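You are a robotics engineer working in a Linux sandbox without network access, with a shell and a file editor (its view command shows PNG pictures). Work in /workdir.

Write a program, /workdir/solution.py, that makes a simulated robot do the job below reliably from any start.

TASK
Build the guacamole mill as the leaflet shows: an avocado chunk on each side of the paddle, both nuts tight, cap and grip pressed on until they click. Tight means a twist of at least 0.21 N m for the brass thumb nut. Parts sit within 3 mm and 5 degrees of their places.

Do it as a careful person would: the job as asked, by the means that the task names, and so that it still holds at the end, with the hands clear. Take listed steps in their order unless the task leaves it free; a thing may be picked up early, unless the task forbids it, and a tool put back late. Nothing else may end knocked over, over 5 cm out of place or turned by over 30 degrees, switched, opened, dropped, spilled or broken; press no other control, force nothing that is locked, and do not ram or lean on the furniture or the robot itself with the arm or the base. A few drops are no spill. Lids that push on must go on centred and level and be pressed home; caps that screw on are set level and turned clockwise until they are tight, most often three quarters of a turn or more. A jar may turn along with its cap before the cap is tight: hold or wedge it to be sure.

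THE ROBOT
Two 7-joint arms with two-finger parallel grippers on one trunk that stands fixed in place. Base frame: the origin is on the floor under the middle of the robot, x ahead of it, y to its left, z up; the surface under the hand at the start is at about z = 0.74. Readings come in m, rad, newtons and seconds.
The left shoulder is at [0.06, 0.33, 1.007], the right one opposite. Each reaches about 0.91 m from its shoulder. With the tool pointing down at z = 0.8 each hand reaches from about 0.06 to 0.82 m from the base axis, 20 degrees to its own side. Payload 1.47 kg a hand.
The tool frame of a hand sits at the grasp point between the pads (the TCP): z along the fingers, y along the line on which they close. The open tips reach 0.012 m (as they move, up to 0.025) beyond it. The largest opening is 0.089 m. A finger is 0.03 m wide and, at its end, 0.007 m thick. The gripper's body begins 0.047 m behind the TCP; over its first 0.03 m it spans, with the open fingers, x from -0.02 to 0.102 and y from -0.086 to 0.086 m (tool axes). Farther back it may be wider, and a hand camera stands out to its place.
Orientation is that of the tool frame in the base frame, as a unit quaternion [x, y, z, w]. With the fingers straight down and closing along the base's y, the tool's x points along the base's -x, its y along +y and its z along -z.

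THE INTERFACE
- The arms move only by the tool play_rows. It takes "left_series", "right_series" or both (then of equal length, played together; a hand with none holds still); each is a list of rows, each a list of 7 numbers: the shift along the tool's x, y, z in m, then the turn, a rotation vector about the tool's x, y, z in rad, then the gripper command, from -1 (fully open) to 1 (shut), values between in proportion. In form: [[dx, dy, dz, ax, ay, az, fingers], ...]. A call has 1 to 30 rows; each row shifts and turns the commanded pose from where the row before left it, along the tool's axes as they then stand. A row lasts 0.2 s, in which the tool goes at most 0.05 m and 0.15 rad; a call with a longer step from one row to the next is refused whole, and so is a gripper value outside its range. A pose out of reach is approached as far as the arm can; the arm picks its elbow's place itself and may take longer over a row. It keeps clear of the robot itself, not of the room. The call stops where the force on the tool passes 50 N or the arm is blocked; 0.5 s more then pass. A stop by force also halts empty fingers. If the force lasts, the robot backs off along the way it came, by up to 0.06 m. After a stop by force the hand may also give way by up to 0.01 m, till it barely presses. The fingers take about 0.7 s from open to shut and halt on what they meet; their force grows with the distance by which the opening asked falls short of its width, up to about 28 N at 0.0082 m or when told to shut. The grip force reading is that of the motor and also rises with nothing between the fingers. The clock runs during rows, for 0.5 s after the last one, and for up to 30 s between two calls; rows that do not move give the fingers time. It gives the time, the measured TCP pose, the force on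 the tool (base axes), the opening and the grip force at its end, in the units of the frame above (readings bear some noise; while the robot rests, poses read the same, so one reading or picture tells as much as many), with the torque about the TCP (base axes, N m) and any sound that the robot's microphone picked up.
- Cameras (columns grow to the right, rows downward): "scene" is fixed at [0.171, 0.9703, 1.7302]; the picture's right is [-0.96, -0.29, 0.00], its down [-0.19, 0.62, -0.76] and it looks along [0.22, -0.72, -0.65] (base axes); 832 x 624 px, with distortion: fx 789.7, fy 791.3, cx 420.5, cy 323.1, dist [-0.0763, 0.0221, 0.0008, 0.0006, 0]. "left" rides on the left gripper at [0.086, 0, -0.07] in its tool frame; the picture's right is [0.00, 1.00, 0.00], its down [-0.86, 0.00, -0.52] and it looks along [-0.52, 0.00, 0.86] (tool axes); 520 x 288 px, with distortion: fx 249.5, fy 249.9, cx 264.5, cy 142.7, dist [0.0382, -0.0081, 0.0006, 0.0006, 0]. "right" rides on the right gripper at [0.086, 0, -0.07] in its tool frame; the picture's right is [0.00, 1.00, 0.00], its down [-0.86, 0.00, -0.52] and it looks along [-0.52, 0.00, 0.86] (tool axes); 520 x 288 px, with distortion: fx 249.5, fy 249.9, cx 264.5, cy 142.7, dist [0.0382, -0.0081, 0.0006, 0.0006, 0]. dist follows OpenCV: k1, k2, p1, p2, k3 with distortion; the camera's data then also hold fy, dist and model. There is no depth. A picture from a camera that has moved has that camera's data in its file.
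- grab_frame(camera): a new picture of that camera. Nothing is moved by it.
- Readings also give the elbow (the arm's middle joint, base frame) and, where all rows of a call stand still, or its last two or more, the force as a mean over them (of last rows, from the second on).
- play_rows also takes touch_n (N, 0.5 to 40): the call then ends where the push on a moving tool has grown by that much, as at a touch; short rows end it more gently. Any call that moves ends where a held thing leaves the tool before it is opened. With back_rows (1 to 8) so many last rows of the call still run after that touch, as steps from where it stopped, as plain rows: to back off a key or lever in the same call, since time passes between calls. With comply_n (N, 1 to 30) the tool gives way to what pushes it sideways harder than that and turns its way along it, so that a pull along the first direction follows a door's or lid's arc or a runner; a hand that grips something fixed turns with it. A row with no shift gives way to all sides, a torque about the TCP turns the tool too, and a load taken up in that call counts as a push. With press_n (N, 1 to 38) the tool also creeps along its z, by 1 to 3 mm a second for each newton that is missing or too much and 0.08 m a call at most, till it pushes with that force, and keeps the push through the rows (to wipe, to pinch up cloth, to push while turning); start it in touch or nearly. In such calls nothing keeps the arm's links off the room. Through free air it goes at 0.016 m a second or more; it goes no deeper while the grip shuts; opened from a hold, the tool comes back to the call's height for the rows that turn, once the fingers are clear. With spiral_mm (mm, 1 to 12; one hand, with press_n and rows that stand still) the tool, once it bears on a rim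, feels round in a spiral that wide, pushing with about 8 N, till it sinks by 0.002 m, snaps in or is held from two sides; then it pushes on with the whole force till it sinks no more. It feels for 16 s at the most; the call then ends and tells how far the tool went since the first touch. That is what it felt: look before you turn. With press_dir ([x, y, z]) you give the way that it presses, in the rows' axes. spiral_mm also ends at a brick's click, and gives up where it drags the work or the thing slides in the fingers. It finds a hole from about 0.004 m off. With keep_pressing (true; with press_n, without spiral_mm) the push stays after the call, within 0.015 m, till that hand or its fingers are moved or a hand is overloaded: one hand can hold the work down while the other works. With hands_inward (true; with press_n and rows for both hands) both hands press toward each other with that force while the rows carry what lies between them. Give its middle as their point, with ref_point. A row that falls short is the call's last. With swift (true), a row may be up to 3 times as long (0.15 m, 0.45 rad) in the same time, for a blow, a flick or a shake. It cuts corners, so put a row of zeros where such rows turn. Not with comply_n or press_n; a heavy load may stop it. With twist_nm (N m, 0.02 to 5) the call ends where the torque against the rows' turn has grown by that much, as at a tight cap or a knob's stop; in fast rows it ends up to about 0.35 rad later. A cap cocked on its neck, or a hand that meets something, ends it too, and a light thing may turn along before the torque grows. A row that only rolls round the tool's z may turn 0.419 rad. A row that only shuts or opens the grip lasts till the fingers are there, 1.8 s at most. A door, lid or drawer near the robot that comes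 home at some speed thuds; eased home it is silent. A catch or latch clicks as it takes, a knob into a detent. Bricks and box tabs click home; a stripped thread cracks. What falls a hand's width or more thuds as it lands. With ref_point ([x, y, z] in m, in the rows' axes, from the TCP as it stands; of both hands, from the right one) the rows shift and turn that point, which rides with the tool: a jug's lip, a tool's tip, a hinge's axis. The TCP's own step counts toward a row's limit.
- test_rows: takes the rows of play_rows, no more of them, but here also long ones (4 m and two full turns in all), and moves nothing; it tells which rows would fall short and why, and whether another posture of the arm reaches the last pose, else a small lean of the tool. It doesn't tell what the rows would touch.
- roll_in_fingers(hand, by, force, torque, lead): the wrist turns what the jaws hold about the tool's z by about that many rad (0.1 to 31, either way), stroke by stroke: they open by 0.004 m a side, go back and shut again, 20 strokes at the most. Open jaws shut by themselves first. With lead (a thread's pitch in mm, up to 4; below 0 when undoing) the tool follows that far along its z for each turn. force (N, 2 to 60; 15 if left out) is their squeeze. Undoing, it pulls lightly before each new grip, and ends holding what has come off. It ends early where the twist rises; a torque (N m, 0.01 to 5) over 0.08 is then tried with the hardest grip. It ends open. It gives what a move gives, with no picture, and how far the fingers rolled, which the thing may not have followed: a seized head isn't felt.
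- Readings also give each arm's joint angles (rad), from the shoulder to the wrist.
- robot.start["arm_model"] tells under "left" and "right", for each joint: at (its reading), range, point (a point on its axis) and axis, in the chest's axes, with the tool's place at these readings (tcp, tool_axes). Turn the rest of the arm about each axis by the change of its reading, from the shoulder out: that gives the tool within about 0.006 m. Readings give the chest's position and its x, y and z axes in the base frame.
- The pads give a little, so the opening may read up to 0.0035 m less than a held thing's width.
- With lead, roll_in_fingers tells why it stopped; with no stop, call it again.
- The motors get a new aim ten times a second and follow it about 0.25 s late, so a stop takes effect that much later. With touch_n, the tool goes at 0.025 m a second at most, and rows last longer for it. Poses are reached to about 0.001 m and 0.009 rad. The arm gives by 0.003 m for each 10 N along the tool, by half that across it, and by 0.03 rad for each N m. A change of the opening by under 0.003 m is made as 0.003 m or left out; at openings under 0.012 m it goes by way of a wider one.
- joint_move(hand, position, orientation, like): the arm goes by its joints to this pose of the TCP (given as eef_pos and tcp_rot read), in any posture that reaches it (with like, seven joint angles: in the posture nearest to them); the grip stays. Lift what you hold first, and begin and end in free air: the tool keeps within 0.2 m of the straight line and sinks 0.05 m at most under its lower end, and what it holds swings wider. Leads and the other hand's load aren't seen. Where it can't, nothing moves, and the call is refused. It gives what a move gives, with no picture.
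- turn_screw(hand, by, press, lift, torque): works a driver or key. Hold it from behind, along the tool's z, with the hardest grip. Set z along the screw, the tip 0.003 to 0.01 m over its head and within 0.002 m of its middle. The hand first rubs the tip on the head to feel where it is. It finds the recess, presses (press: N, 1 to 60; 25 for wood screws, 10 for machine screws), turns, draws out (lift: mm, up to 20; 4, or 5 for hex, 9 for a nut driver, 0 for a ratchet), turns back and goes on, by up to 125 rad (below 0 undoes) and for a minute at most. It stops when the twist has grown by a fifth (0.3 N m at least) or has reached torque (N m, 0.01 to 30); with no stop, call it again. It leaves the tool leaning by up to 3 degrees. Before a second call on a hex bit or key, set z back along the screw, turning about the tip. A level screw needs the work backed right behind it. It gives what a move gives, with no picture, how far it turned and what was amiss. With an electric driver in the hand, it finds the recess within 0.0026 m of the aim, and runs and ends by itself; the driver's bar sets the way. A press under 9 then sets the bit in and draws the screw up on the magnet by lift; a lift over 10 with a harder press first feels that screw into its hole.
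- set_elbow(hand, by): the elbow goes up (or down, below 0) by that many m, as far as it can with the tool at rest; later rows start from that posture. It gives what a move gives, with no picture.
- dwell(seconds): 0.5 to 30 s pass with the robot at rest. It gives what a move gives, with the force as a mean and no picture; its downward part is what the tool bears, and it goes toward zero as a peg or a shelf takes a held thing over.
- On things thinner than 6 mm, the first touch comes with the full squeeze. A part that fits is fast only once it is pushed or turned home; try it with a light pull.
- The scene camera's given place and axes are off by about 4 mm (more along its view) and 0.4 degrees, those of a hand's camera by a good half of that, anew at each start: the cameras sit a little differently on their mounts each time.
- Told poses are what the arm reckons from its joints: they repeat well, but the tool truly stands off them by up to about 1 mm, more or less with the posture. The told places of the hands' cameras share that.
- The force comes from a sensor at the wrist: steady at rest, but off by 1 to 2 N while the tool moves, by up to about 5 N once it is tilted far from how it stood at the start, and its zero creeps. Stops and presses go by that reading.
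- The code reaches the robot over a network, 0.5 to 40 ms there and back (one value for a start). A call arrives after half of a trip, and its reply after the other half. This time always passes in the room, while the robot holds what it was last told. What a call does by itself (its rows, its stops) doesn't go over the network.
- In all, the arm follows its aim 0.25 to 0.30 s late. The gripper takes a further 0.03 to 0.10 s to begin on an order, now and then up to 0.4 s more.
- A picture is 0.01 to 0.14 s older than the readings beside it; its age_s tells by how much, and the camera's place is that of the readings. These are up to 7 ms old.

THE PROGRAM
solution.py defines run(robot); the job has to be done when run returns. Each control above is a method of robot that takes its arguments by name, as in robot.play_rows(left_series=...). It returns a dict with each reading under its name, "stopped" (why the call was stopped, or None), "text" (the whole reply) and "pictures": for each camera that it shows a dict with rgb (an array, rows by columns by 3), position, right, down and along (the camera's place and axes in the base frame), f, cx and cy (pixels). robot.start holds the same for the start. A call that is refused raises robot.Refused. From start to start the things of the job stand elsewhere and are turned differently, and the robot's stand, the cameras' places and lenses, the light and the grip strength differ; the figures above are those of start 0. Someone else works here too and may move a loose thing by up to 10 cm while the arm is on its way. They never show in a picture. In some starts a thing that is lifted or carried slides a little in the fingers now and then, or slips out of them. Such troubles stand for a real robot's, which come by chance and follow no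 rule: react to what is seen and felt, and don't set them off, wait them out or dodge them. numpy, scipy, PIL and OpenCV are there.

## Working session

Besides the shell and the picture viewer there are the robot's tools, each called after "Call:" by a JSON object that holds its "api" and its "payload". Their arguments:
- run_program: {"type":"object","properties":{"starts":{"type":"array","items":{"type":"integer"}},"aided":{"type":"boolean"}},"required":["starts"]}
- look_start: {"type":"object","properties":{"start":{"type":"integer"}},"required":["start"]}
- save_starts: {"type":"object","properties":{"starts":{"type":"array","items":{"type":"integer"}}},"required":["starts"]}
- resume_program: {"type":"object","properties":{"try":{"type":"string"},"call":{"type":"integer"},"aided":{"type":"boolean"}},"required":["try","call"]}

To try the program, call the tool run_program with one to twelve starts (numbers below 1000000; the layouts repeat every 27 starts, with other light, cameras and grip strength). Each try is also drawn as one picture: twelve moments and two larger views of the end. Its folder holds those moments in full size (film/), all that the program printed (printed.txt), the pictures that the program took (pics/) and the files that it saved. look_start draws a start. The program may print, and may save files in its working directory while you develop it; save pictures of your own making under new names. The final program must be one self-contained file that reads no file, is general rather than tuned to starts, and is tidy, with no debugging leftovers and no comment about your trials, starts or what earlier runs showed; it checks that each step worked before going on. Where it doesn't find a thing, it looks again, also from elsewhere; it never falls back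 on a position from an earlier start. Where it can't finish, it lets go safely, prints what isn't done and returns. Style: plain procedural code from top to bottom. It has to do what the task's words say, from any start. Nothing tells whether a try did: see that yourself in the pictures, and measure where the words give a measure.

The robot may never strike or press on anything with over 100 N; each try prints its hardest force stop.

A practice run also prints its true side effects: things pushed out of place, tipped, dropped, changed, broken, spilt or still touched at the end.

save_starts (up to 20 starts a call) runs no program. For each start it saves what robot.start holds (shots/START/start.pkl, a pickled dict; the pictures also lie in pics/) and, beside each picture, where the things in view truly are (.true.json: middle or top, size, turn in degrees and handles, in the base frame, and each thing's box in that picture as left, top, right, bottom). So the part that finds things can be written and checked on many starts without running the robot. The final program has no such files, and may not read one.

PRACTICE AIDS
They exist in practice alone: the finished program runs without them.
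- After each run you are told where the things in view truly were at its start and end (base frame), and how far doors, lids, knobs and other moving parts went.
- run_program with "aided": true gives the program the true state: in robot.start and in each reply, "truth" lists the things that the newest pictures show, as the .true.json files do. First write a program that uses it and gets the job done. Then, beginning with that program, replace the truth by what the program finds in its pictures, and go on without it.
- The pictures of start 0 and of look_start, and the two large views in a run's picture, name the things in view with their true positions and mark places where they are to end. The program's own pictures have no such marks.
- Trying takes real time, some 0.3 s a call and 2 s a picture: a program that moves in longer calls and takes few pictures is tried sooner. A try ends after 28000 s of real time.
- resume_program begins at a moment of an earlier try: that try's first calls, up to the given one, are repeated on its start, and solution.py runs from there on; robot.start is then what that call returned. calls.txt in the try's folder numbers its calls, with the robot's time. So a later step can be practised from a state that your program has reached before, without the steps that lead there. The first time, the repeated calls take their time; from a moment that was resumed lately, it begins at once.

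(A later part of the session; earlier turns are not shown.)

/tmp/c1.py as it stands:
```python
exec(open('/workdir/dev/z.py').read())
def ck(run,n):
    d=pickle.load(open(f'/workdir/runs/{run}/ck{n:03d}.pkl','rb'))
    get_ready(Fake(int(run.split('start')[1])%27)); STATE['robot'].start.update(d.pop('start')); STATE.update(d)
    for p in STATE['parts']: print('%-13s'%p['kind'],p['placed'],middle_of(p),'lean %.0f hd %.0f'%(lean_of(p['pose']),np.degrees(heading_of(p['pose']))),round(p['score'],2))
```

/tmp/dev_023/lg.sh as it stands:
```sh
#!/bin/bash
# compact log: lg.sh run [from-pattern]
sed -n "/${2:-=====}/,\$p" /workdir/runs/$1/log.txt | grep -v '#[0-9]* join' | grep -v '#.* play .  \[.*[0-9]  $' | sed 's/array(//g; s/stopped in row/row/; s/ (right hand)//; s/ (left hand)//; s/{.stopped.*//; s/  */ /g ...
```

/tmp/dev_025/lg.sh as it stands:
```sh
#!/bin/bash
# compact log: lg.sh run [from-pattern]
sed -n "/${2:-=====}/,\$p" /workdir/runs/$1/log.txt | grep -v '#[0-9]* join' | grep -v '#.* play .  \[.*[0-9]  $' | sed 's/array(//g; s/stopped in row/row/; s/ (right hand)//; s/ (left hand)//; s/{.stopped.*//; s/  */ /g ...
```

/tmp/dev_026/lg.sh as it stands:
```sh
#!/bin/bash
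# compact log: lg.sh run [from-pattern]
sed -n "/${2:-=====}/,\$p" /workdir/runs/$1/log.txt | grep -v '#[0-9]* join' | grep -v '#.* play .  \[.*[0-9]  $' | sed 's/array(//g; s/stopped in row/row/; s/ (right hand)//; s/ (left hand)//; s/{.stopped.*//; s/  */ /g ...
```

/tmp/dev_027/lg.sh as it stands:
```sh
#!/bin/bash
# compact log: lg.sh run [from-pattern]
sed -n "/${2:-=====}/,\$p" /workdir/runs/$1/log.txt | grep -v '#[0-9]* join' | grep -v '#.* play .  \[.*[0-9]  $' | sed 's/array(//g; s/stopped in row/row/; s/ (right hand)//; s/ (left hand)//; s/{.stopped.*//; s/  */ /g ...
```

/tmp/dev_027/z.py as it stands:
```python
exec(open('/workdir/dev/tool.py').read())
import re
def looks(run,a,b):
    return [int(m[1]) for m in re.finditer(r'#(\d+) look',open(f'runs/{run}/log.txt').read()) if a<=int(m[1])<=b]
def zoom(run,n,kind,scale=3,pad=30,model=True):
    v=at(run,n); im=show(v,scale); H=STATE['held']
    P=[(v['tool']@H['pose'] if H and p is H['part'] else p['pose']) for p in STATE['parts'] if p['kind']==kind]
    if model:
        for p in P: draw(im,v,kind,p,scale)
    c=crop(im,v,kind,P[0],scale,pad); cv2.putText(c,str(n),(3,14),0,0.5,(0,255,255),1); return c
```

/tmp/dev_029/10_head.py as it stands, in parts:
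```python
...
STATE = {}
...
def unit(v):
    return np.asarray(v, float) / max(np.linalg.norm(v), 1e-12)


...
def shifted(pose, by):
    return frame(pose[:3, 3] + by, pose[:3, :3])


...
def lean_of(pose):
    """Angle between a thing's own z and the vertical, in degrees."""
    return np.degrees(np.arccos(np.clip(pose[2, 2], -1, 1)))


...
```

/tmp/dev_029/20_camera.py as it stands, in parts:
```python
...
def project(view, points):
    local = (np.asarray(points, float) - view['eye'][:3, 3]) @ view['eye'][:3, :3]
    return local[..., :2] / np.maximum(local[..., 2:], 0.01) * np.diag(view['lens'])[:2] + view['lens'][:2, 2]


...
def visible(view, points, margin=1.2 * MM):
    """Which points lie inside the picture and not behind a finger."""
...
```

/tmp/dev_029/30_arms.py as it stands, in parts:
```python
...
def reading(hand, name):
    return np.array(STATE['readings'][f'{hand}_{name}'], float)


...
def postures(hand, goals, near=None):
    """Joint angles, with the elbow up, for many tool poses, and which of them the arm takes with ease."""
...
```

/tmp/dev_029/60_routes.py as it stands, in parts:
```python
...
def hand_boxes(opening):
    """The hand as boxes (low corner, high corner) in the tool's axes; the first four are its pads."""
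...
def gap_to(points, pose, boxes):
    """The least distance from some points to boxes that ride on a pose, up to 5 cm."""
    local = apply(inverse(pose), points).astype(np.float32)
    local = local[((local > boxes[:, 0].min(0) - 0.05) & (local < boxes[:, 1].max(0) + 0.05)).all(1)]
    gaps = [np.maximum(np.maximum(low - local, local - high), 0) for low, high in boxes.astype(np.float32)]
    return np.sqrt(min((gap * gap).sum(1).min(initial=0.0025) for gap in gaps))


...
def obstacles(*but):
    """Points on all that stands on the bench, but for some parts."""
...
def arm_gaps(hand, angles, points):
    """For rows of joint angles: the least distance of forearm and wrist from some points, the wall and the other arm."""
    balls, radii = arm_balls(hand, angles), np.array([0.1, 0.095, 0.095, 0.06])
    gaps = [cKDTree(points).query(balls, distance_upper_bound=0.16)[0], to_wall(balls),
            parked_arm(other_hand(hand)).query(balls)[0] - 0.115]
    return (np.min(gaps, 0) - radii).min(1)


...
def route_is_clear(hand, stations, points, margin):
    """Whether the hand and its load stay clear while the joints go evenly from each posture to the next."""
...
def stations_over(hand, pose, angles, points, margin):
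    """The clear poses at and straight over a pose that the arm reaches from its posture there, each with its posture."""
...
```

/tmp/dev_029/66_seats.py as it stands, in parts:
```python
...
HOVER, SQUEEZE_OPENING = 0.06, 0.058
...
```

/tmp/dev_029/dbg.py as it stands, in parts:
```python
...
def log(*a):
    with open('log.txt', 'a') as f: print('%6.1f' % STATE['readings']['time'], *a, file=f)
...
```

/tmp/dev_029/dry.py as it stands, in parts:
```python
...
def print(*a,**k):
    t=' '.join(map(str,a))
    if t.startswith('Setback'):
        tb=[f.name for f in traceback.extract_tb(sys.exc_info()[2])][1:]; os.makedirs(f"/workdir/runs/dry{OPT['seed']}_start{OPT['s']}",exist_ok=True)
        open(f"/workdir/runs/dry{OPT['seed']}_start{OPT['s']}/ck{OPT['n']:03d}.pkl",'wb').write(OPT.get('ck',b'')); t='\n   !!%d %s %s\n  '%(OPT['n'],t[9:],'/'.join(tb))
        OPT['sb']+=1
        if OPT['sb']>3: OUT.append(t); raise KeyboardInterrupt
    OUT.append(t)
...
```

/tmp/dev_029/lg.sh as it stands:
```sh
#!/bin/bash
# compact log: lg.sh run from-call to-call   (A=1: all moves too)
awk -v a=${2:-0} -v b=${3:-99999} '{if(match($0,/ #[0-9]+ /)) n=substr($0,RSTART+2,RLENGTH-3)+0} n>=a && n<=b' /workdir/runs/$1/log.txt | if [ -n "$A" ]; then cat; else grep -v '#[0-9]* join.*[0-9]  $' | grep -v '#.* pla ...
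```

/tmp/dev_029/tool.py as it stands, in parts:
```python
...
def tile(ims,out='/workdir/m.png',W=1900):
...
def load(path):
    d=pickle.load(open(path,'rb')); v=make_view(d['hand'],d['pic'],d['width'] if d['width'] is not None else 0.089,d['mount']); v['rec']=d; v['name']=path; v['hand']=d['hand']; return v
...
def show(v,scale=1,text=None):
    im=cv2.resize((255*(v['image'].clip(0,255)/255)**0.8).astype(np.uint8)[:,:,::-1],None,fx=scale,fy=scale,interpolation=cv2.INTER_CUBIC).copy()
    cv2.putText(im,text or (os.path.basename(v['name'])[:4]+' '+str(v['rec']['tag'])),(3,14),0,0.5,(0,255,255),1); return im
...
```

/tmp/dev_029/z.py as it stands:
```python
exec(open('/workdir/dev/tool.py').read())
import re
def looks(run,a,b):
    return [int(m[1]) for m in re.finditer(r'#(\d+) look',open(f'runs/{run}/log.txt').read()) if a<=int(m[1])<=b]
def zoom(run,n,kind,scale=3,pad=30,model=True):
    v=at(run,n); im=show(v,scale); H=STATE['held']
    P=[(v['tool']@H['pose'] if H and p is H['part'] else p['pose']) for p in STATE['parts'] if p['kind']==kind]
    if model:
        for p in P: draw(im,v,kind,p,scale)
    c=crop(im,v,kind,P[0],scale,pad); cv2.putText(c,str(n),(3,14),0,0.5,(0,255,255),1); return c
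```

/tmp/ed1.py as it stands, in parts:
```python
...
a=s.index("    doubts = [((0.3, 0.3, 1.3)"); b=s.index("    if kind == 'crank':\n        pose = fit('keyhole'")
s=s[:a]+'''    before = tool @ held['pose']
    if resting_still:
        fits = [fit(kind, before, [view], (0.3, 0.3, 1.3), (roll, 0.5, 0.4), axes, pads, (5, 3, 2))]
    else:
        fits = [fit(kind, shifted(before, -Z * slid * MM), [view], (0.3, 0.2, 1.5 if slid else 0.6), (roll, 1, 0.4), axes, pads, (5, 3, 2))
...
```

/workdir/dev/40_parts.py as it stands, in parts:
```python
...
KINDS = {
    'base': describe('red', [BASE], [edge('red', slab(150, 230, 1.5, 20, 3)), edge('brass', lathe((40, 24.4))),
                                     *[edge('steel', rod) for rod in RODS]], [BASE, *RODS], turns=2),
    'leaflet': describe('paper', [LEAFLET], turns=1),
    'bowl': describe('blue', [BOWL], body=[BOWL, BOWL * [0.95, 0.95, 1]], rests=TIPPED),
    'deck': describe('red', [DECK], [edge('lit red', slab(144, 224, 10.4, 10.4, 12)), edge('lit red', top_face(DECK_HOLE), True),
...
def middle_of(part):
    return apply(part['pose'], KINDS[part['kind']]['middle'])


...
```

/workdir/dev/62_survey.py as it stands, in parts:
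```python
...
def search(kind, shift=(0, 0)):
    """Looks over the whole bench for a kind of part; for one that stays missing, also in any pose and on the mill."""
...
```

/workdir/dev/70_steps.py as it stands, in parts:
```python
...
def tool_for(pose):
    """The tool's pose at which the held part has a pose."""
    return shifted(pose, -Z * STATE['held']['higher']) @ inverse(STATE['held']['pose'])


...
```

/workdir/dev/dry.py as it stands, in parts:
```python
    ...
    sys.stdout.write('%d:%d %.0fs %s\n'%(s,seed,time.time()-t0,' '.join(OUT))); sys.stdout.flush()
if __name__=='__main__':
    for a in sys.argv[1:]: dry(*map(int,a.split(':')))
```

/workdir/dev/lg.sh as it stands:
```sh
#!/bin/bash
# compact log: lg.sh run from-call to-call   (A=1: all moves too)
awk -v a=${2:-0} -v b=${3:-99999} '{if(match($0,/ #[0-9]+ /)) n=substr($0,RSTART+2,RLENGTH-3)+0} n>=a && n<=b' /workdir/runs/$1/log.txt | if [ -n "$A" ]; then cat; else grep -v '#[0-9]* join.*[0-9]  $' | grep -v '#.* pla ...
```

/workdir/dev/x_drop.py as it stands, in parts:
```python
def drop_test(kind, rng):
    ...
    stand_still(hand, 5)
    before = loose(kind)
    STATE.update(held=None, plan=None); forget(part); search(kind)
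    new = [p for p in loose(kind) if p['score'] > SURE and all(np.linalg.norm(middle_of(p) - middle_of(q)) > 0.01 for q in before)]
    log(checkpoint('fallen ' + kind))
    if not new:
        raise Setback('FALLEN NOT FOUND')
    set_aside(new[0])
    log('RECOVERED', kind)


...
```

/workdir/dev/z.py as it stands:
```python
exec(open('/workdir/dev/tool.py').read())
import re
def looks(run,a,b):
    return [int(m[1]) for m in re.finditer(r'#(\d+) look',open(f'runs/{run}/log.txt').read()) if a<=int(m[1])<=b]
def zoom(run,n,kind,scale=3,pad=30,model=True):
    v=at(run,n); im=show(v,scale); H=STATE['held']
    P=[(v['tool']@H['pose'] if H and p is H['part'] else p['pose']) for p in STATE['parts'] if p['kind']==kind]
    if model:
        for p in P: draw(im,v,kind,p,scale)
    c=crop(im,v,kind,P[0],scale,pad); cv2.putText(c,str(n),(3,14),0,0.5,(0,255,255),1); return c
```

```bash
cd /workdir; for r in 222 235 240; do echo "== $r"; n=$(grep -n "SETBACK.*left the tool" runs/030_start$r/log.txt | cut -d: -f1); sed -n "$((n-11)),$((n-1))p" runs/030_start$r/log.txt | sed 's/array(//g; s/np.float64//g; s/  */ /g; s/T \[[^]]*\]//; s/F \[[^]]*\]//' | cut -c1-130; done; echo; for d in runs/030_* runs/02[3-7]_*; do echo -n "${d#runs/} $(grep -c 'in hand' $d/log.txt):"; grep "in hand" $d/log.txt | python3 -c "
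import sys,re
o=[]
for l in sys.stdin:
    m=re.search(r'^ *([0-9.]+) in hand (\S+) \[([^]]*)\] \[([^]]*)\]',l); a=[float(x) for x in m[3].split()]; b=[float(x) for x in m[4].split()]
    if abs(a[2])>0.0028 or abs(b[1])>2.5: o.append('%s:%.0f/%.0f'%(m[1],a[2]*1000,b[1]))
print(' '.join(o[:8]))"; done | grep -v " 0:"
```

```text
== 222
 324.7 hover cap 0.79 [0.0012 0.0004 0.0012] 19
 325.7 #153 play r [ 0.3554 -0.2977 0.8275]   w 0.0405 0.1 
 327.6 #154 play r {'touch_n': 4} [ 0.3555 -0.2975 0.8032]   w 0.0405 0.2 
 329.6 #155 play r {'touch_n': 4} [ 0.3555 -0.2974 0.7828]   w 0.0405 0.1 
 330.8 #156 play r [ 0.3558 -0.2974 0.7832]   w 0.0188 27.7 
 330.8 #157 look right
 330.8 in hand 0.52 [ 0.0001 -0.0002 0.0006] [-0.1 -0. 0. ] [0.42]
 332.2 #158 play r [ 0.355 -0.2974 0.7947]   w 0.0188 27.5 
 333.6 #159 play r [ 0.3546 -0.2977 0.8435]   w 0.0188 28.1 
 335.0 #160 play r [ 0.3549 -0.2973 0.8932]   w 0.0188 27.9 
 336.9 #161 join r [ 0.5053 -0.3514 0.9414]   w 0.0 21.1 stopped (right hand): the held thing left the tool {'heard': 'thud', 'sto
== 235
 184.7 #85 play r {'touch_n': 8} [ 0.472 -0.3004 0.8506]   w 0.0889 0.1 
 185.8 #86 play r [ 0.472 -0.3004 0.8506]   w 0.064 0.0 
 185.8 #87 look right
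 185.8 hover chunk 0.92 [ 0.0002 -0.0004 -0.0002] 0
 186.8 #88 play r [ 0.4729 -0.3004 0.8352]   w 0.064 0.1 
 188.7 #89 play r {'touch_n': 4} [ 0.4722 -0.3004 0.8102]   w 0.064 0.0 
 190.7 #90 play r {'touch_n': 4} [ 0.4718 -0.3006 0.7898]   w 0.064 0.0 
 191.6 #91 play r [ 0.4717 -0.3006 0.7903]   w 0.0385 22.1 
 191.6 #92 look right
 191.6 in hand 0.34 [ 0.0001 0.0001 -0. ] [ 0.1 -0. -0. ] [0.23]
 192.2 #93 play r [ 0.4716 -0.3006 0.7939]   w 0.0399 0.6 stopped in row 2 (right hand): the held thing left the tool {'stopped in
== 240
 493.1 #266 look right
 493.1 hover bridge 0.89 [-0.0001 0.0001 0.0001] 0
 494.2 #267 play r [ 0.7001 -0.4586 0.8122]   w 0.0519 0.0 
 496.1 #268 play r {'touch_n': 4} [ 0.7 -0.4583 0.787 ]   w 0.0519 0.1 
 498.1 #269 play r {'touch_n': 4} [ 0.6996 -0.4582 0.7666]   w 0.0519 0.1 
 499.3 #270 play r [ 0.6996 -0.4582 0.7666]   w 0.03 27.9 
 499.3 #271 look right
 499.3 in hand 0.39 [-0.0001 -0.0001 -0.0003] [-0. -0.1 -0. ] [0.36]
 500.7 #272 play r [ 0.6998 -0.4585 0.7791]   w 0.03 27.6 
 502.0 #273 play r [ 0.6999 -0.458 0.8271]   w 0.0288 1.4 
 502.8 #274 play r [ 0.7002 -0.4583 0.8342]   w 0.0 22.5 stopped in row 1 (right hand): the held thing left the tool {'stopped in 

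030_start217 16:280.1:-4/-0
030_start220 23:205.9:2/-9
030_start222 18:
030_start223 22:
030_start225 25:
030_start226 19:
030_start229 14:
030_start232 16:
030_start235 16:192.2:-4/-4
030_start237 17:
030_start238 22:
030_start240 23:
023_start57 56:116.1:2/5 394.9:-1/-5 436.5:-0/-3 627.0:-3/-3
023_start65 69:114.2:4/3 468.3:-1/-6 616.1:4/-0 911.3:-4/4 940.4:-0/7 943.1:-0/4 1397.3:-1/-10 1447.0:1/5
023_start68 61:118.7:2/3 397.7:-1/-5 441.5:-0/-4 611.5:4/2 745.4:-1/3 887.5:-0/3 887.5:-0/3 1160.2:-4/-8
024_start107 6:
024_start81 3:
024_start82 3:
024_start86 3:87.7:-2/4
024_start88 3:
024_start92 3:88.0:-1/4
024_start95 6:
024_start97 3:
025_start113 78:557.5:-2/-7 601.7:-1/-5 605.8:-0/-3
025_start84 33:113.5:2/5 113.5:2/5 159.3:2/6 270.6:-4/2 270.6:-4/2 559.4:11/13
025_start93 72:631.1:-1/-5 669.9:-0/-5 1328.8:-0/-3
026_start113 67:550.8:-1/-5 606.9:-1/-6 1338.5:1/-4 1561.5:-0/-5 1733.2:0/-3
026_start140 98:257.9:-5/-4 412.5:-4/-0 582.8:-4/-4 637.4:-1/-6
026_start84 53:137.5:2/3 235.8:3/-9 570.4:-0/-7 626.0:1/-3
026_start99 112:739.9:3/1 739.9:3/1 1141.3:-1/-5 1561.3:-0/-3 2072.1:-1/-5
027_start108 23:129.8:-0/-3 447.5:-4/0 447.5:-5/0
027_start126 48:577.9:-0/-4
027_start134 26:490.7:-8/-0 523.4:-6/-3
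027_start167 63:520.6:-1/-4 574.1:-1/-5
```

```bash
cd /workdir; cat > /tmp/d1.py <<'E'
exec(open('/tmp/c1.py').read())
import re,time
INV={v:k for k,v in NAMES.items()}
def drops():
    out=[]
    for d in sorted(glob.glob('runs/030_*')):
        cur=None
        for l in open(d+'/log.txt'):
            m=re.search(r'DROP (.*?) \[(.*?)\]',l)
            if m: cur={'run':d[5:],'kind':m[1],'at':np.array(m[2].split(),float),'search':[],'after':[],'res':None}; out.append(cur); key='search'
            elif cur and cur['res'] is None:
                m=re.search(r'#(\d+) look',l)
                if m: cur[key].append(int(m[1]))
                m=re.search(r'fallen .* checkpoint (\d+)',l)
                if m: cur['ck']=int(m[1]); key='after'
                if 'RECOVERED' in l: cur['res']='OK'
                if 'SETBACK' in l: cur['res']=l.split('SETBACK')[1].strip()[:30]
    return out
def truth_of(D):
    T=[]
    for n in D['search']+D['after'][:2]:
        for t in pickle.load(open(f"runs/{D['run']}/v{n:03d}.pkl",'rb'))['truth'] or []:
            if t['name']==INV[D['kind']]: T.append(t)
    T=[t for t in T if np.linalg.norm(np.array(t['centre'][:2])-D['at'][:2])<0.14]
    return min(T,key=lambda t:np.linalg.norm(np.array(t['centre'][:2])-D['at'][:2]),default=None)
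def best_crop(D,c,r=0.06,S=200):
    best=None
    for n in D['search']+D['after'][:2]:
        v=at(D['run'],n)
        if visible(v,np.array([c]))[0]:
            d=np.linalg.norm(v['eye'][:3,3]-c)/max(unit(v['eye'][:3,3]-c)[2],.1)**2
            if best is None or d<best[0]: best=(d,v,n)
    if not best: return np.zeros((S,S,3),np.uint8)
    _,v,n=best; p=project(v,np.array([c]))[0]; k=r/np.linalg.norm(v['eye'][:3,3]-c)*250
    M=np.array([[S/2/k,0,S/2-p[0]*S/2/k],[0,S/2/k,S/2-p[1]*S/2/k]]); im=cv2.warpAffine(show(v,1,' '),M,(S,S),flags=cv2.INTER_CUBIC)
    cv2.putText(im,f"{D['run'][-3:]} {D['kind'][:6]} {n}",(3,14),0,0.45,(0,255,255),1); return im
if __name__=='__main__':
    ims=[]
    for i,D in enumerate(drops()):
        if D['res']!='OK':
            t=truth_of(D); print(i,D['run'][-3:],D['kind'],D['res'][:12] if D['res'] else None,t and (t['centre'],t['tilt']))
            ims.append(best_crop(D,np.array(t['centre']) if t else D['at']*[1,1,0]+[0,0,0.77],max(0.06,0.65*np.ptp(KINDS[D['kind']]['body'],axis=0).max())))
    tile(ims,W=1850)
E
python3 /tmp/d1.py
```

```text
0 217 crank there is no  ([0.48, -0.017, 0.772], 24)
2 217 nut FALLEN NOT F ([0.579, -0.324, 0.759], 180)
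4 217 bridge FALLEN NOT F ([0.508, -0.05, 0.783], 10)
5 217 cap there is no  None
6 217 chunk no clear rou ([0.584, -0.11, 0.788], 0)
8 220 cap there is no  ([0.44, -0.023, 0.859], 0)
9 220 crank FALLEN NOT F ([0.443, -0.011, 0.867], 74)
11 222 bridge there is no  ([0.568, -0.255, 0.764], 16)
12 222 crank FALLEN NOT F ([0.434, -0.156, 0.875], 52)
13 222 chunk there is no  ([0.496, -0.164, 0.869], 67)
15 223 cap FALLEN NOT F None
16 223 crank FALLEN NOT F ([0.595, -0.061, 0.876], 38)
19 225 cap there is no  ([0.535, -0.064, 0.859], 0)
20 225 crank FALLEN NOT F ([0.562, -0.06, 0.863], 173)
23 226 bridge there is no  ([0.622, -0.269, 0.759], 0)
24 226 cap there is no  None
25 226 crank FALLEN NOT F ([0.613, -0.119, 0.882], 23)
26 226 short spacer there is no  ([0.497, -0.258, 0.761], 90)
27 226 nut FALLEN NOT F ([0.542, -0.291, 0.766], 63)
28 229 crank there is no  ([0.458, 0.051, 0.79], 0)
29 229 chunk there is no  ([0.481, -0.172, 0.762], 154)
30 229 paddle there is no  ([0.508, -0.295, 0.76], 95)
31 229 nut there is no  ([0.387, -0.19, 0.759], 180)
33 229 hopper FALLEN NOT F ([0.409, 0.148, 0.814], 86)
34 229 bridge FALLEN NOT F ([0.493, -0.01, 0.796], 92)
35 229 cap there is no  None
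36 229 chunk the chunk do ([0.387, -0.071, 0.772], 15)
37 232 bridge FALLEN NOT F ([0.528, -0.035, 0.837], 0)
38 232 cap there is no  ([0.581, -0.042, 0.789], 90)
39 232 crank FALLEN NOT F ([0.557, -0.048, 0.811], 10)
40 232 chunk FALLEN NOT F ([0.472, -0.25, 0.766], 0)
43 235 crank there is no  ([0.479, -0.073, 0.772], 26)
46 235 long spacer FALLEN NOT F ([0.585, -0.318, 0.795], 0)
47 235 bridge FALLEN NOT F ([0.508, -0.11, 0.781], 0)
49 235 chunk FALLEN NOT F ([0.556, -0.108, 0.791], 8)
50 237 grip there is no  None
51 237 crank the fingers  ([0.408, 0.027, 0.791], 0)
54 237 nut the fingers  ([0.412, -0.173, 0.759], 180)
56 237 hopper there is no  ([0.47, 0.104, 0.803], 19)
59 238 crank FALLEN NOT F ([0.55, -0.172, 0.868], 71)
60 238 chunk FALLEN NOT F ([0.57, -0.117, 0.87], 120)
62 240 cap there is no  None
63 240 crank FALLEN NOT F ([0.492, -0.071, 0.877], 46)
```

View /workdir/m.png

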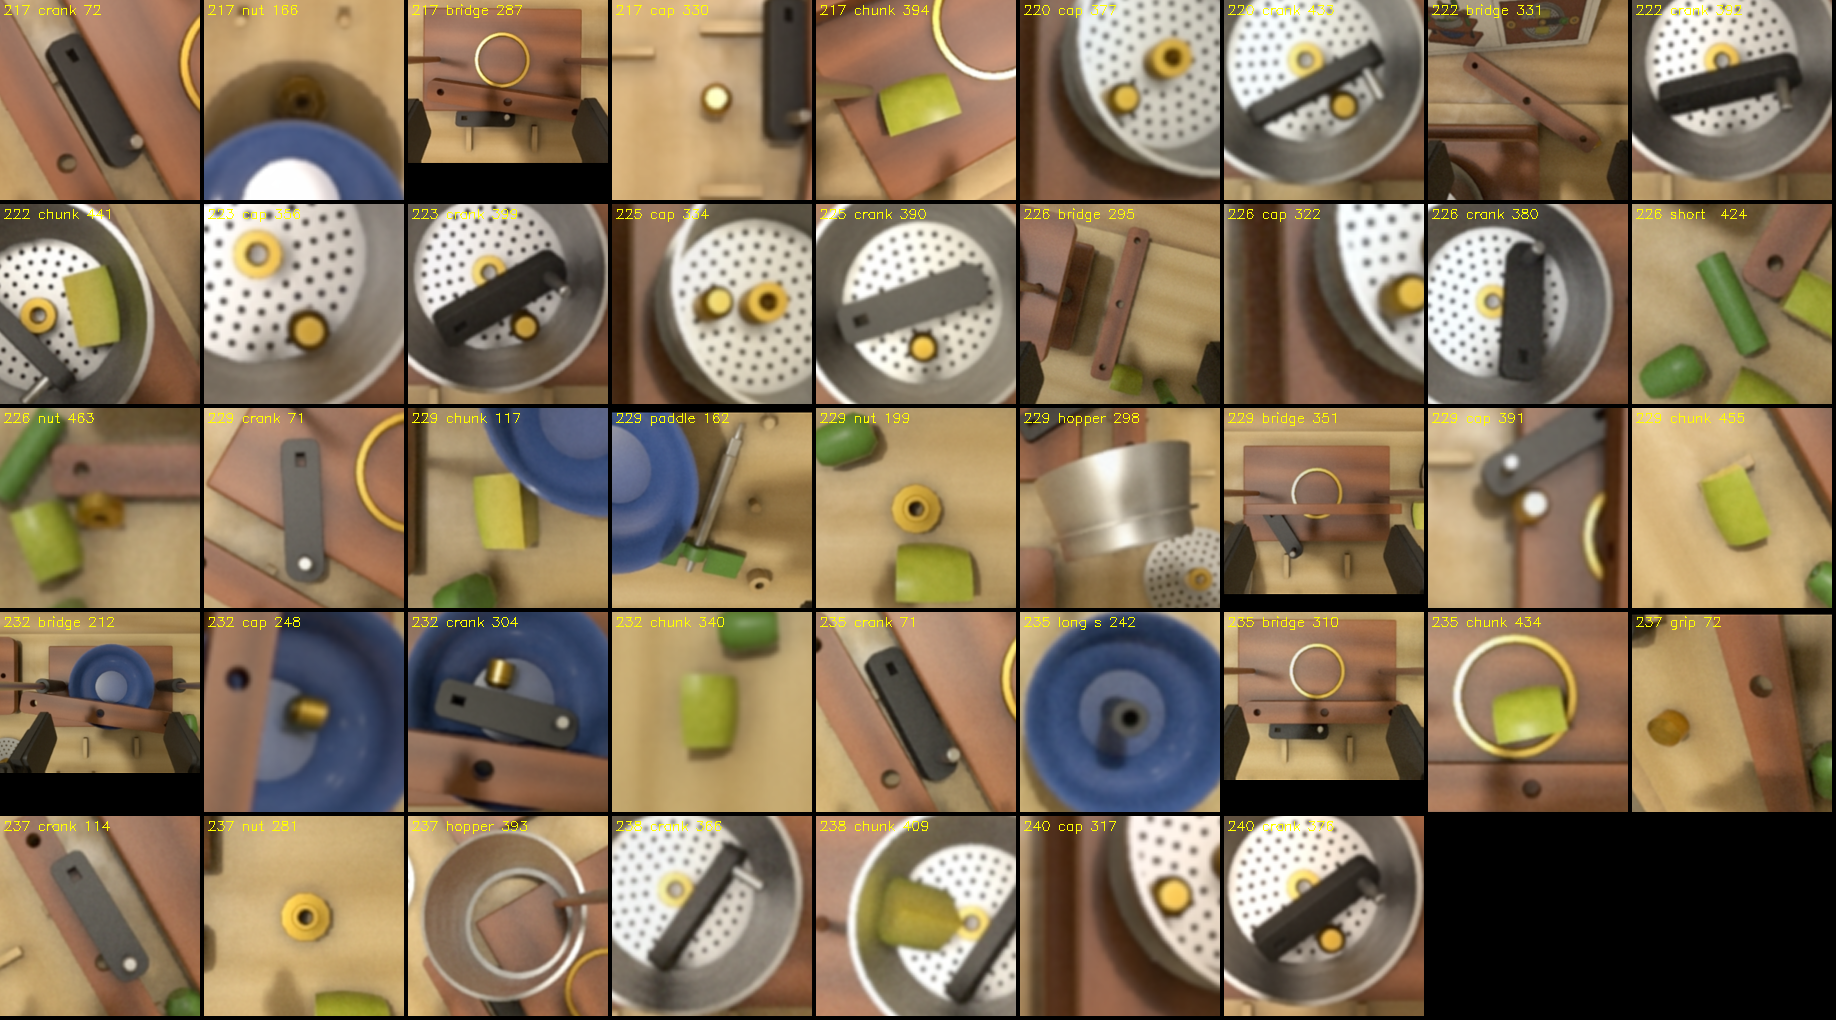

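```bash
cd /workdir; W=150 dev/lg.sh 030_start232 0 190 | grep -v "line\|height\|measure\|#" | tail -32; echo; W=150 dev/lg.sh 030_start222 135 175 | grep -v "line\|height\|measure\|#"; echo;  A=1 W=150 dev/lg.sh 030_start217 392 412 | sed 's/T \[[^]]*\]//; s/F \[[^]]*\]//'
```

```text
 275.4 close look grip [(0.94, [ 0.4931, -0.2004, 0.7647]), 90)]
 286.4 close look grip [(0.96, [ 0.4933, -0.2004, 0.7644]), 90)]
 286.4 to beat 0.94
 286.4 hole grip facing -0.49 0.4 48
 286.4 way round grip [ 0.4933 -0.2004 0.7644] 90 [-0.9964 -0.0847 -0.0026] -175 None
 286.4 SETBACK there is no way to move the grip aside 
 286.4 ===== deck checkpoint 146
 299.9 close look grip [(0.95, [ 0.4932, -0.2007, 0.7648]), 90)]
 302.4 close look grip [(0.96, [ 0.4933, -0.2007, 0.7645]), 90)]
 302.4 to beat 0.98
 302.4 hole grip facing -0.5 0.39 46
 302.4 way round grip [ 0.4933 -0.2007 0.7645] 90 [-0.9967 -0.0808 -0.0047] -175 None
 302.4 SETBACK there is no way to move the grip aside 
 302.4 ===== deck checkpoint 155
 316.1 close look grip [(0.95, [ 0.4933, -0.2002, 0.7647]), 90)]
 318.5 close look grip [(0.96, [ 0.4933, -0.2004, 0.7645]), 90)]
 318.5 to beat 0.97
 318.5 hole grip facing -0.49 0.37 45
 318.5 way round grip [ 0.4933 -0.2004 0.7645] 90 [-0.9966 -0.0825 -0.0004] -175 None
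 318.5 SETBACK there is no way to move the grip aside 
 318.5 ===== deck checkpoint 164
 331.2 close look grip [(0.95, [ 0.4933, -0.2003, 0.7648]), 90)]
 333.6 close look grip [(0.97, [ 0.4933, -0.2004, 0.7646]), 90)]
 333.6 to beat 1.0
 333.6 hole grip facing -0.5 0.37 48
 333.6 way round grip [ 0.4933 -0.2004 0.7646] 90 [-0.9968 -0.0805 -0.0003] -175 None
 333.6 SETBACK there is no way to move the grip aside 
 333.6 ===== test bridge checkpoint 173
 342.0 close look bridge [(0.86, [ 0.4444, -0.0486, 0.7681]), 0)]
 342.0 way round bridge [ 0.4444 -0.0486 0.7681] 0 [0.0002 0.0014 1. ] 180 None
 360.9 hover bridge 0.85 [ 0.0004 -0.0012 -0. ] 0
 366.8 in hand 0.58 [-0. 0.0001 -0.0004] [-0. 0.6 0.1] [0.42]

 281.2 off bowl 0.0018 0.0
 281.2 ===== deck checkpoint 136
 295.0 close look cap [(0.91, [ 0.3588, -0.2966, 0.761 ]), 0)]
 308.4 close look cap [(0.85, [ 0.3591, -0.2964, 0.7607]), 0)]
 308.4 to beat 0.62
 308.4 askew [(0.83, 0.69, [ 0.3588, -0.296 , 0.7556]), 175), (0.82, 0.69, [ 0.3588, -0.2964, 0.7595]), 5)]
 308.4 hole cap facing -1.0 0.94 116
 308.4 way round cap [ 0.3581 -0.2968 0.7567] 12 [-0.0546 -0.2002 0.9782] -134 True
 308.4 aside cap right 2.46 0.04
 324.7 hover cap 0.79 [0.0012 0.0004 0.0012] 19
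 330.8 in hand 0.52 [ 0.0001 -0.0002 0.0006] [-0.1 -0. 0. ] [0.42]

 832.7 #392 join r [ 0.6166 -0.1274 0.9614]   w 0.0883 0.1 
 836.5 #393 play r {'touch_n': 8} [ 0.6167 -0.1272 0.8867]   w 0.0883 0.0 
 836.5 #394 look right
 836.5 close look chunk [(0.85, [ 0.399 , -0.2396, 0.7671]), 1)]
 839.6 #395 play r [ 0.6171 -0.1272 0.9609]   w 0.0883 0.0 
 842.8 #396 join r [ 0.6187 -0.0888 1.036 ]   w 0.0883 0.0 
 848.6 #397 play r {'touch_n': 8} [ 0.6179 -0.0893 0.9102]   w 0.0883 0.0 
 848.6 #398 look right
 848.6 close look chunk [(0.84, [ 0.399 , -0.2396, 0.7671]), 1)]
 848.6 to beat 0
 848.6 askew [(0.64, 0.51, [ 0.584 , -0.1086, 0.7901]), 3), (0.59, 0.44, [ 0.5795, -0.1085, 0.7842]), 29), (0.58, 0.49, [ 0.5821, -0.1086, 0.7705]), 7
 848.6 way round chunk [ 0.584 -0.1085 0.7905] 4 [-0.0213 -0.0638 0.9977] 170 True
 848.6 aside chunk right 8.35 0.064
 856.6 #399 join r [ 0.6003 -0.1129 0.8726]   w 0.0883 0.0 
 857.5 #400 play r [ 0.6004 -0.1133 0.8731]   w 0.0637 0.0 
 857.5 #401 look right
 857.5 hover chunk 0.52 [ 0.0004 -0.0005 0.0004] 4
 858.7 #402 play r [ 0.5991 -0.1137 0.8593]   w 0.0637 0.2 
 860.6 #403 play r {'touch_n': 4} [ 0.5992 -0.1132 0.8337]   w 0.0637 0.0 
 862.6 #404 play r {'touch_n': 4} [ 0.5997 -0.1135 0.8136]   w 0.0637 0.1 
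 863.8 #405 play r [ 0.5996 -0.1134 0.8147]   w 0.0412 3.2 
 863.8 #406 look right
 863.8 in hand 0.27 [-0.0001 -0. -0.0013] [ 0. 0. -0.] [0.1]
 865.1 #407 play r [ 0.5993 -0.1135 0.8253]   w 0.0412 3.7 
 866.5 #408 play r [ 0.5995 -0.1136 0.8735]   w 0.0412 3.3 
 866.5 SETBACK no clear route for the right hand 
 866.5 #409 look right
 866.5 #410 look left
 866.5 #411 look right
 866.5 in hand 0.63 [-0. 0.0003 -0.0014] [ 0.4 -0.1 -0.1] [ 0.49 0.39 -0.01 -0.03 0.41]
 866.5 SETBACK no clear route for the right hand 
 866.5 #412 look right
```

```bash
cd /workdir; grep -n "checkpoint" runs/030_start217/log.txt | tail -9 | head -4; cat > /tmp/d2.py <<'E'
exec(open('/tmp/d1.py').read().split("if __name__")[0])
import io,contextlib
def ckq(r,n):
    with contextlib.redirect_stdout(io.StringIO()): ck(r,n)
E
cat > /tmp/d3.py <<'E'
exec(open('/tmp/d2.py').read())
ns=sorted(int(f[-7:-4]) for f in glob.glob('runs/030_start217/ck*.pkl')); print(ns[-8:])
ckq('030_start217',[n for n in ns if n>408][0])
H=STATE['held']; pts=obstacles(H['part']); q=reading('right','joint angles'); print(q, STATE['aim']['right'])
poses=[shifted(STATE['aim']['right'],Z*r) for r in np.arange(11)*.025]; a,g=postures('right',poses,q); print(g); print(a.round(2))
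print([route_is_clear('right',[x]*2,pts,0.003) for x in a], arm_gaps('right',a,pts))
print([round(gap_to(pts,p,hand_boxes(0.041)),3) for p in poses])
goal=tool_for(shifted(H['from']['pose'],Z*HOVER)); print(goal, postures('right',[goal]))
print(len(stations_over('right',goal,postures('right',[goal])[0][0],pts,0.003)),len(stations_over('right',STATE['aim']['right'],q,pts,0.003)))
for p in STATE['parts']: print(p['kind'],middle_of(p),round(lean_of(p['pose'])),round(p['score'],2),p.get('askew'))
E
python3 /tmp/d3.py
```

```text
407: 621.6 ===== test cap checkpoint 302 real 84260
456: 718.3 ===== fallen cap checkpoint 342 real 84424
469: 739.8 ===== test chunk checkpoint 349 real 84464
517: 825.5 ===== fallen chunk checkpoint 390 real 84599
[302, 342, 349, 390, 413, 419, 424, 429]
[0.265 0.859 0.009 1.04  0.255 1.66  0.415] [[ 0.8723 -0.1911 -0.45    0.5993]
 [-0.1419 -0.9798  0.1411 -0.1132]
 [-0.4678 -0.0592 -0.8818  0.8734]
 [ 0.      0.      0.      1.    ]]
[ True  True  True  True  True False False False False False False]
[[0.27 0.86 0.01 1.04 0.25 1.66 0.42]
 [0.26 0.85 0.01 0.99 0.26 1.72 0.43]
 [0.26 0.85 0.01 0.92 0.26 1.79 0.45]
 [0.26 0.86 0.01 0.83 0.26 1.87 0.47]
 [0.26 0.9  0.01 0.7  0.27 1.96 0.49]
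 [0.25 1.02 0.01 0.4  0.29 2.13 0.54]
 [0.25 0.91 0.01 0.54 0.29 2.09 0.53]
 [0.25 1.01 0.01 0.29 0.31 2.23 0.57]
 [0.25 0.95 0.01 0.34 0.31 2.23 0.57]
 [0.25 0.91 0.01 0.34 0.31 2.26 0.58]
 [0.24 0.88 0.01 0.34 0.31 2.28 0.59]]
[False, False, False, False, False, np.True_, np.True_, np.True_, np.True_, np.True_, np.True_] [0.0536 0.0675 0.0844 0.2477 0.2485 0.2517 0.2479 0.2503 0.2479 0.2463 0.2446]
[np.float32(0.004), np.float32(0.004), np.float32(0.004), np.float32(0.005), np.float32(0.008), np.float32(0.03), np.float32(0.05), np.float32(0.05), np.float32(0.05), np.float32(0.05), np.float32(0.05)]
[[ 0.8741 -0.189  -0.4474  0.5994]
 [-0.137  -0.9797  0.1461 -0.1135]
 [-0.466  -0.0664 -0.8823  0.8761]
 [ 0.      0.      0.      1.    ]] (array([[0.2682, 0.8542, 0.    , 1.0415, 0.2636, 1.6614, 0.4105]]), array([ True]))
0 0
base [ 0.5643 -0.04    0.7631] 0 0.81 None
leaflet [ 0.7808 -0.0953  0.8712] 0 1.0 None
nut [ 0.3278 -0.3326  0.7524] 50 0.71 None
grip [ 0.3667 -0.1683  0.7647] 89 0.97 None
short spacer [ 0.3801 -0.2905  0.782 ] 0 0.93 None
deck [0.587  0.2477 0.7672] 0 0.89 None
long spacer [ 0.6527 -0.3749  0.7895] 0 0.86 None
chunk [ 0.399  -0.2396  0.7671] 1 0.84 True
long spacer [ 0.4267 -0.4966  0.7772] 0 0.82 None
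sieve [0.4158 0.1648 0.7535] 0 0.78 None
crank [ 0.4759 -0.0161  0.758 ] 0 0.74 None
hopper [0.4177 0.3097 0.8181] 0 0.73 None
cap [ 0.4345 -0.0351  0.761 ] 0 0.7 None
chunk [ 0.584  -0.1088  0.7908] 4 0.65 True
bowl [ 0.5874 -0.26    0.7799] 0 0.51 None
short spacer [ 0.4097 -0.3946  0.7618] 90 0.42 None
```

```bash
cd /workdir; cat > /tmp/d4.py <<'E'
exec(open('/tmp/d2.py').read())
ims=[]
for r,n in (('030_start235',87),('030_start235',92),('030_start235',94),('030_start237',287),('030_start237',288),('030_start237',289),('030_start237',290),('030_start237',291),('030_start237',292),('030_start237',293)):
    if os.path.exists(f'runs/{r}/v{n:03d}.pkl') and at(r,n)['hand']=='right':
        v=at(r,n); ims.append(show(v,1.15)); print(n,[(t['centre'],t['tilt']) for t in v['rec']['truth'] or [] if 'chunk' in t['name'] and '235' in r or 'nut' in t['name'] and '237' in r])
tile(ims,W=1850)
E
python3 /tmp/d4.py;  A=1 W=150 dev/lg.sh 030_start237 276 292 | sed 's/T \[[^]]*\]//'
```

```text
87 [([0.472, -0.3, 0.766], 0), ([0.402, -0.3, 0.766], 0)]
92 [([0.472, -0.3, 0.767], 0), ([0.402, -0.3, 0.766], 0)]
94 [([0.471, -0.3, 0.767], 0), ([0.402, -0.3, 0.766], 0)]
292 [([0.474, -0.395, 0.759], 0), ([0.412, -0.173, 0.759], 180)]
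 539.5 #276 look left
 539.5 search nut [(0.91, [ 0.474 , -0.3944, 0.7589]), 0, None), (0.7, [ 0.4118, -0.1733, 0.7589]), 180, None)]
 539.5 ===== fallen nut checkpoint 276
 545.1 #277 join l [0.2591 0.5604 1.1404] F [-1.0, 1.0, 0.2]  w 0.0889 0.0 
 547.4 #278 join r [ 0.3746 -0.1729 0.999 ] F [0.1, 0.0, 0.0]  w 0.0886 0.2 
 553.9 #279 play r {'touch_n': 8} [ 0.374 -0.1729 0.8556] F [0.2, 0.2, 0.0]  w 0.0886 0.0 
 554.7 #280 play r {'touch_n': 8} [ 0.3739 -0.1734 0.8497] F [0.4, 0.3, 0.0]  w 0.0886 0.1 
 554.7 #281 look right
 554.7 close look nut [(0.91, [ 0.474 , -0.3944, 0.7589]), 0), (0.83, [ 0.4114, -0.1736, 0.7589]), 0)]
 557.3 #282 play r [ 0.3734 -0.1729 1.0004] F [0.3, 0.3, 0.1]  w 0.0886 0.0 
 559.7 #283 join r [ 0.4184 -0.1629 0.992 ] F [0.1, 0.2, 0.1]  w 0.0886 0.0 
 566.2 #284 play r {'touch_n': 8} [ 0.4172 -0.1641 0.8474] F [0.2, 0.2, -0.2]  w 0.0886 0.2 
 567.0 #285 play r {'touch_n': 8} [ 0.4175 -0.1637 0.8435] F [0.1, 0.0, -0.3]  w 0.0886 0.0 
 567.0 #286 look right
 567.0 close look nut [(0.91, [ 0.474 , -0.3944, 0.7589]), 0), (0.86, [ 0.4118, -0.1735, 0.7586]), 180)]
 567.0 to beat 0.89
 567.0 way round nut [ 0.4118 -0.1735 0.7586] 180 [ 0.0002 -0. -1. ] -25 None
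 567.0 aside nut right 20.41 0.051000000000000004
 572.8 #287 play r [ 0.4173 -0.1634 1.0424] F [0.1, -0.1, -0.7]  w 0.0886 0.0 
 576.8 #288 join r [ 0.4083 -0.1604 1.039 ] F [0.0, -0.2, -0.2]  w 0.0886 0.1 
 583.4 #289 play r {'touch_n': 8} [ 0.4085 -0.1612 0.8896] F [-0.5, -0.1, 0.2]  w 0.0886 0.1 
 586.0 #290 play r {'touch_n': 8} [ 0.4083 -0.1616 0.84 ] F [-0.3, -0.2, 0.1]  w 0.0886 0.1 
 587.2 #291 play r [ 0.4083 -0.1615 0.84 ] F [-0.2, -0.2, 0.2]  w 0.0504 0.0 
 587.2 #292 look right
 587.2 hover nut 0.68 [ 0.0002 -0.0001 0.0001] 180
```

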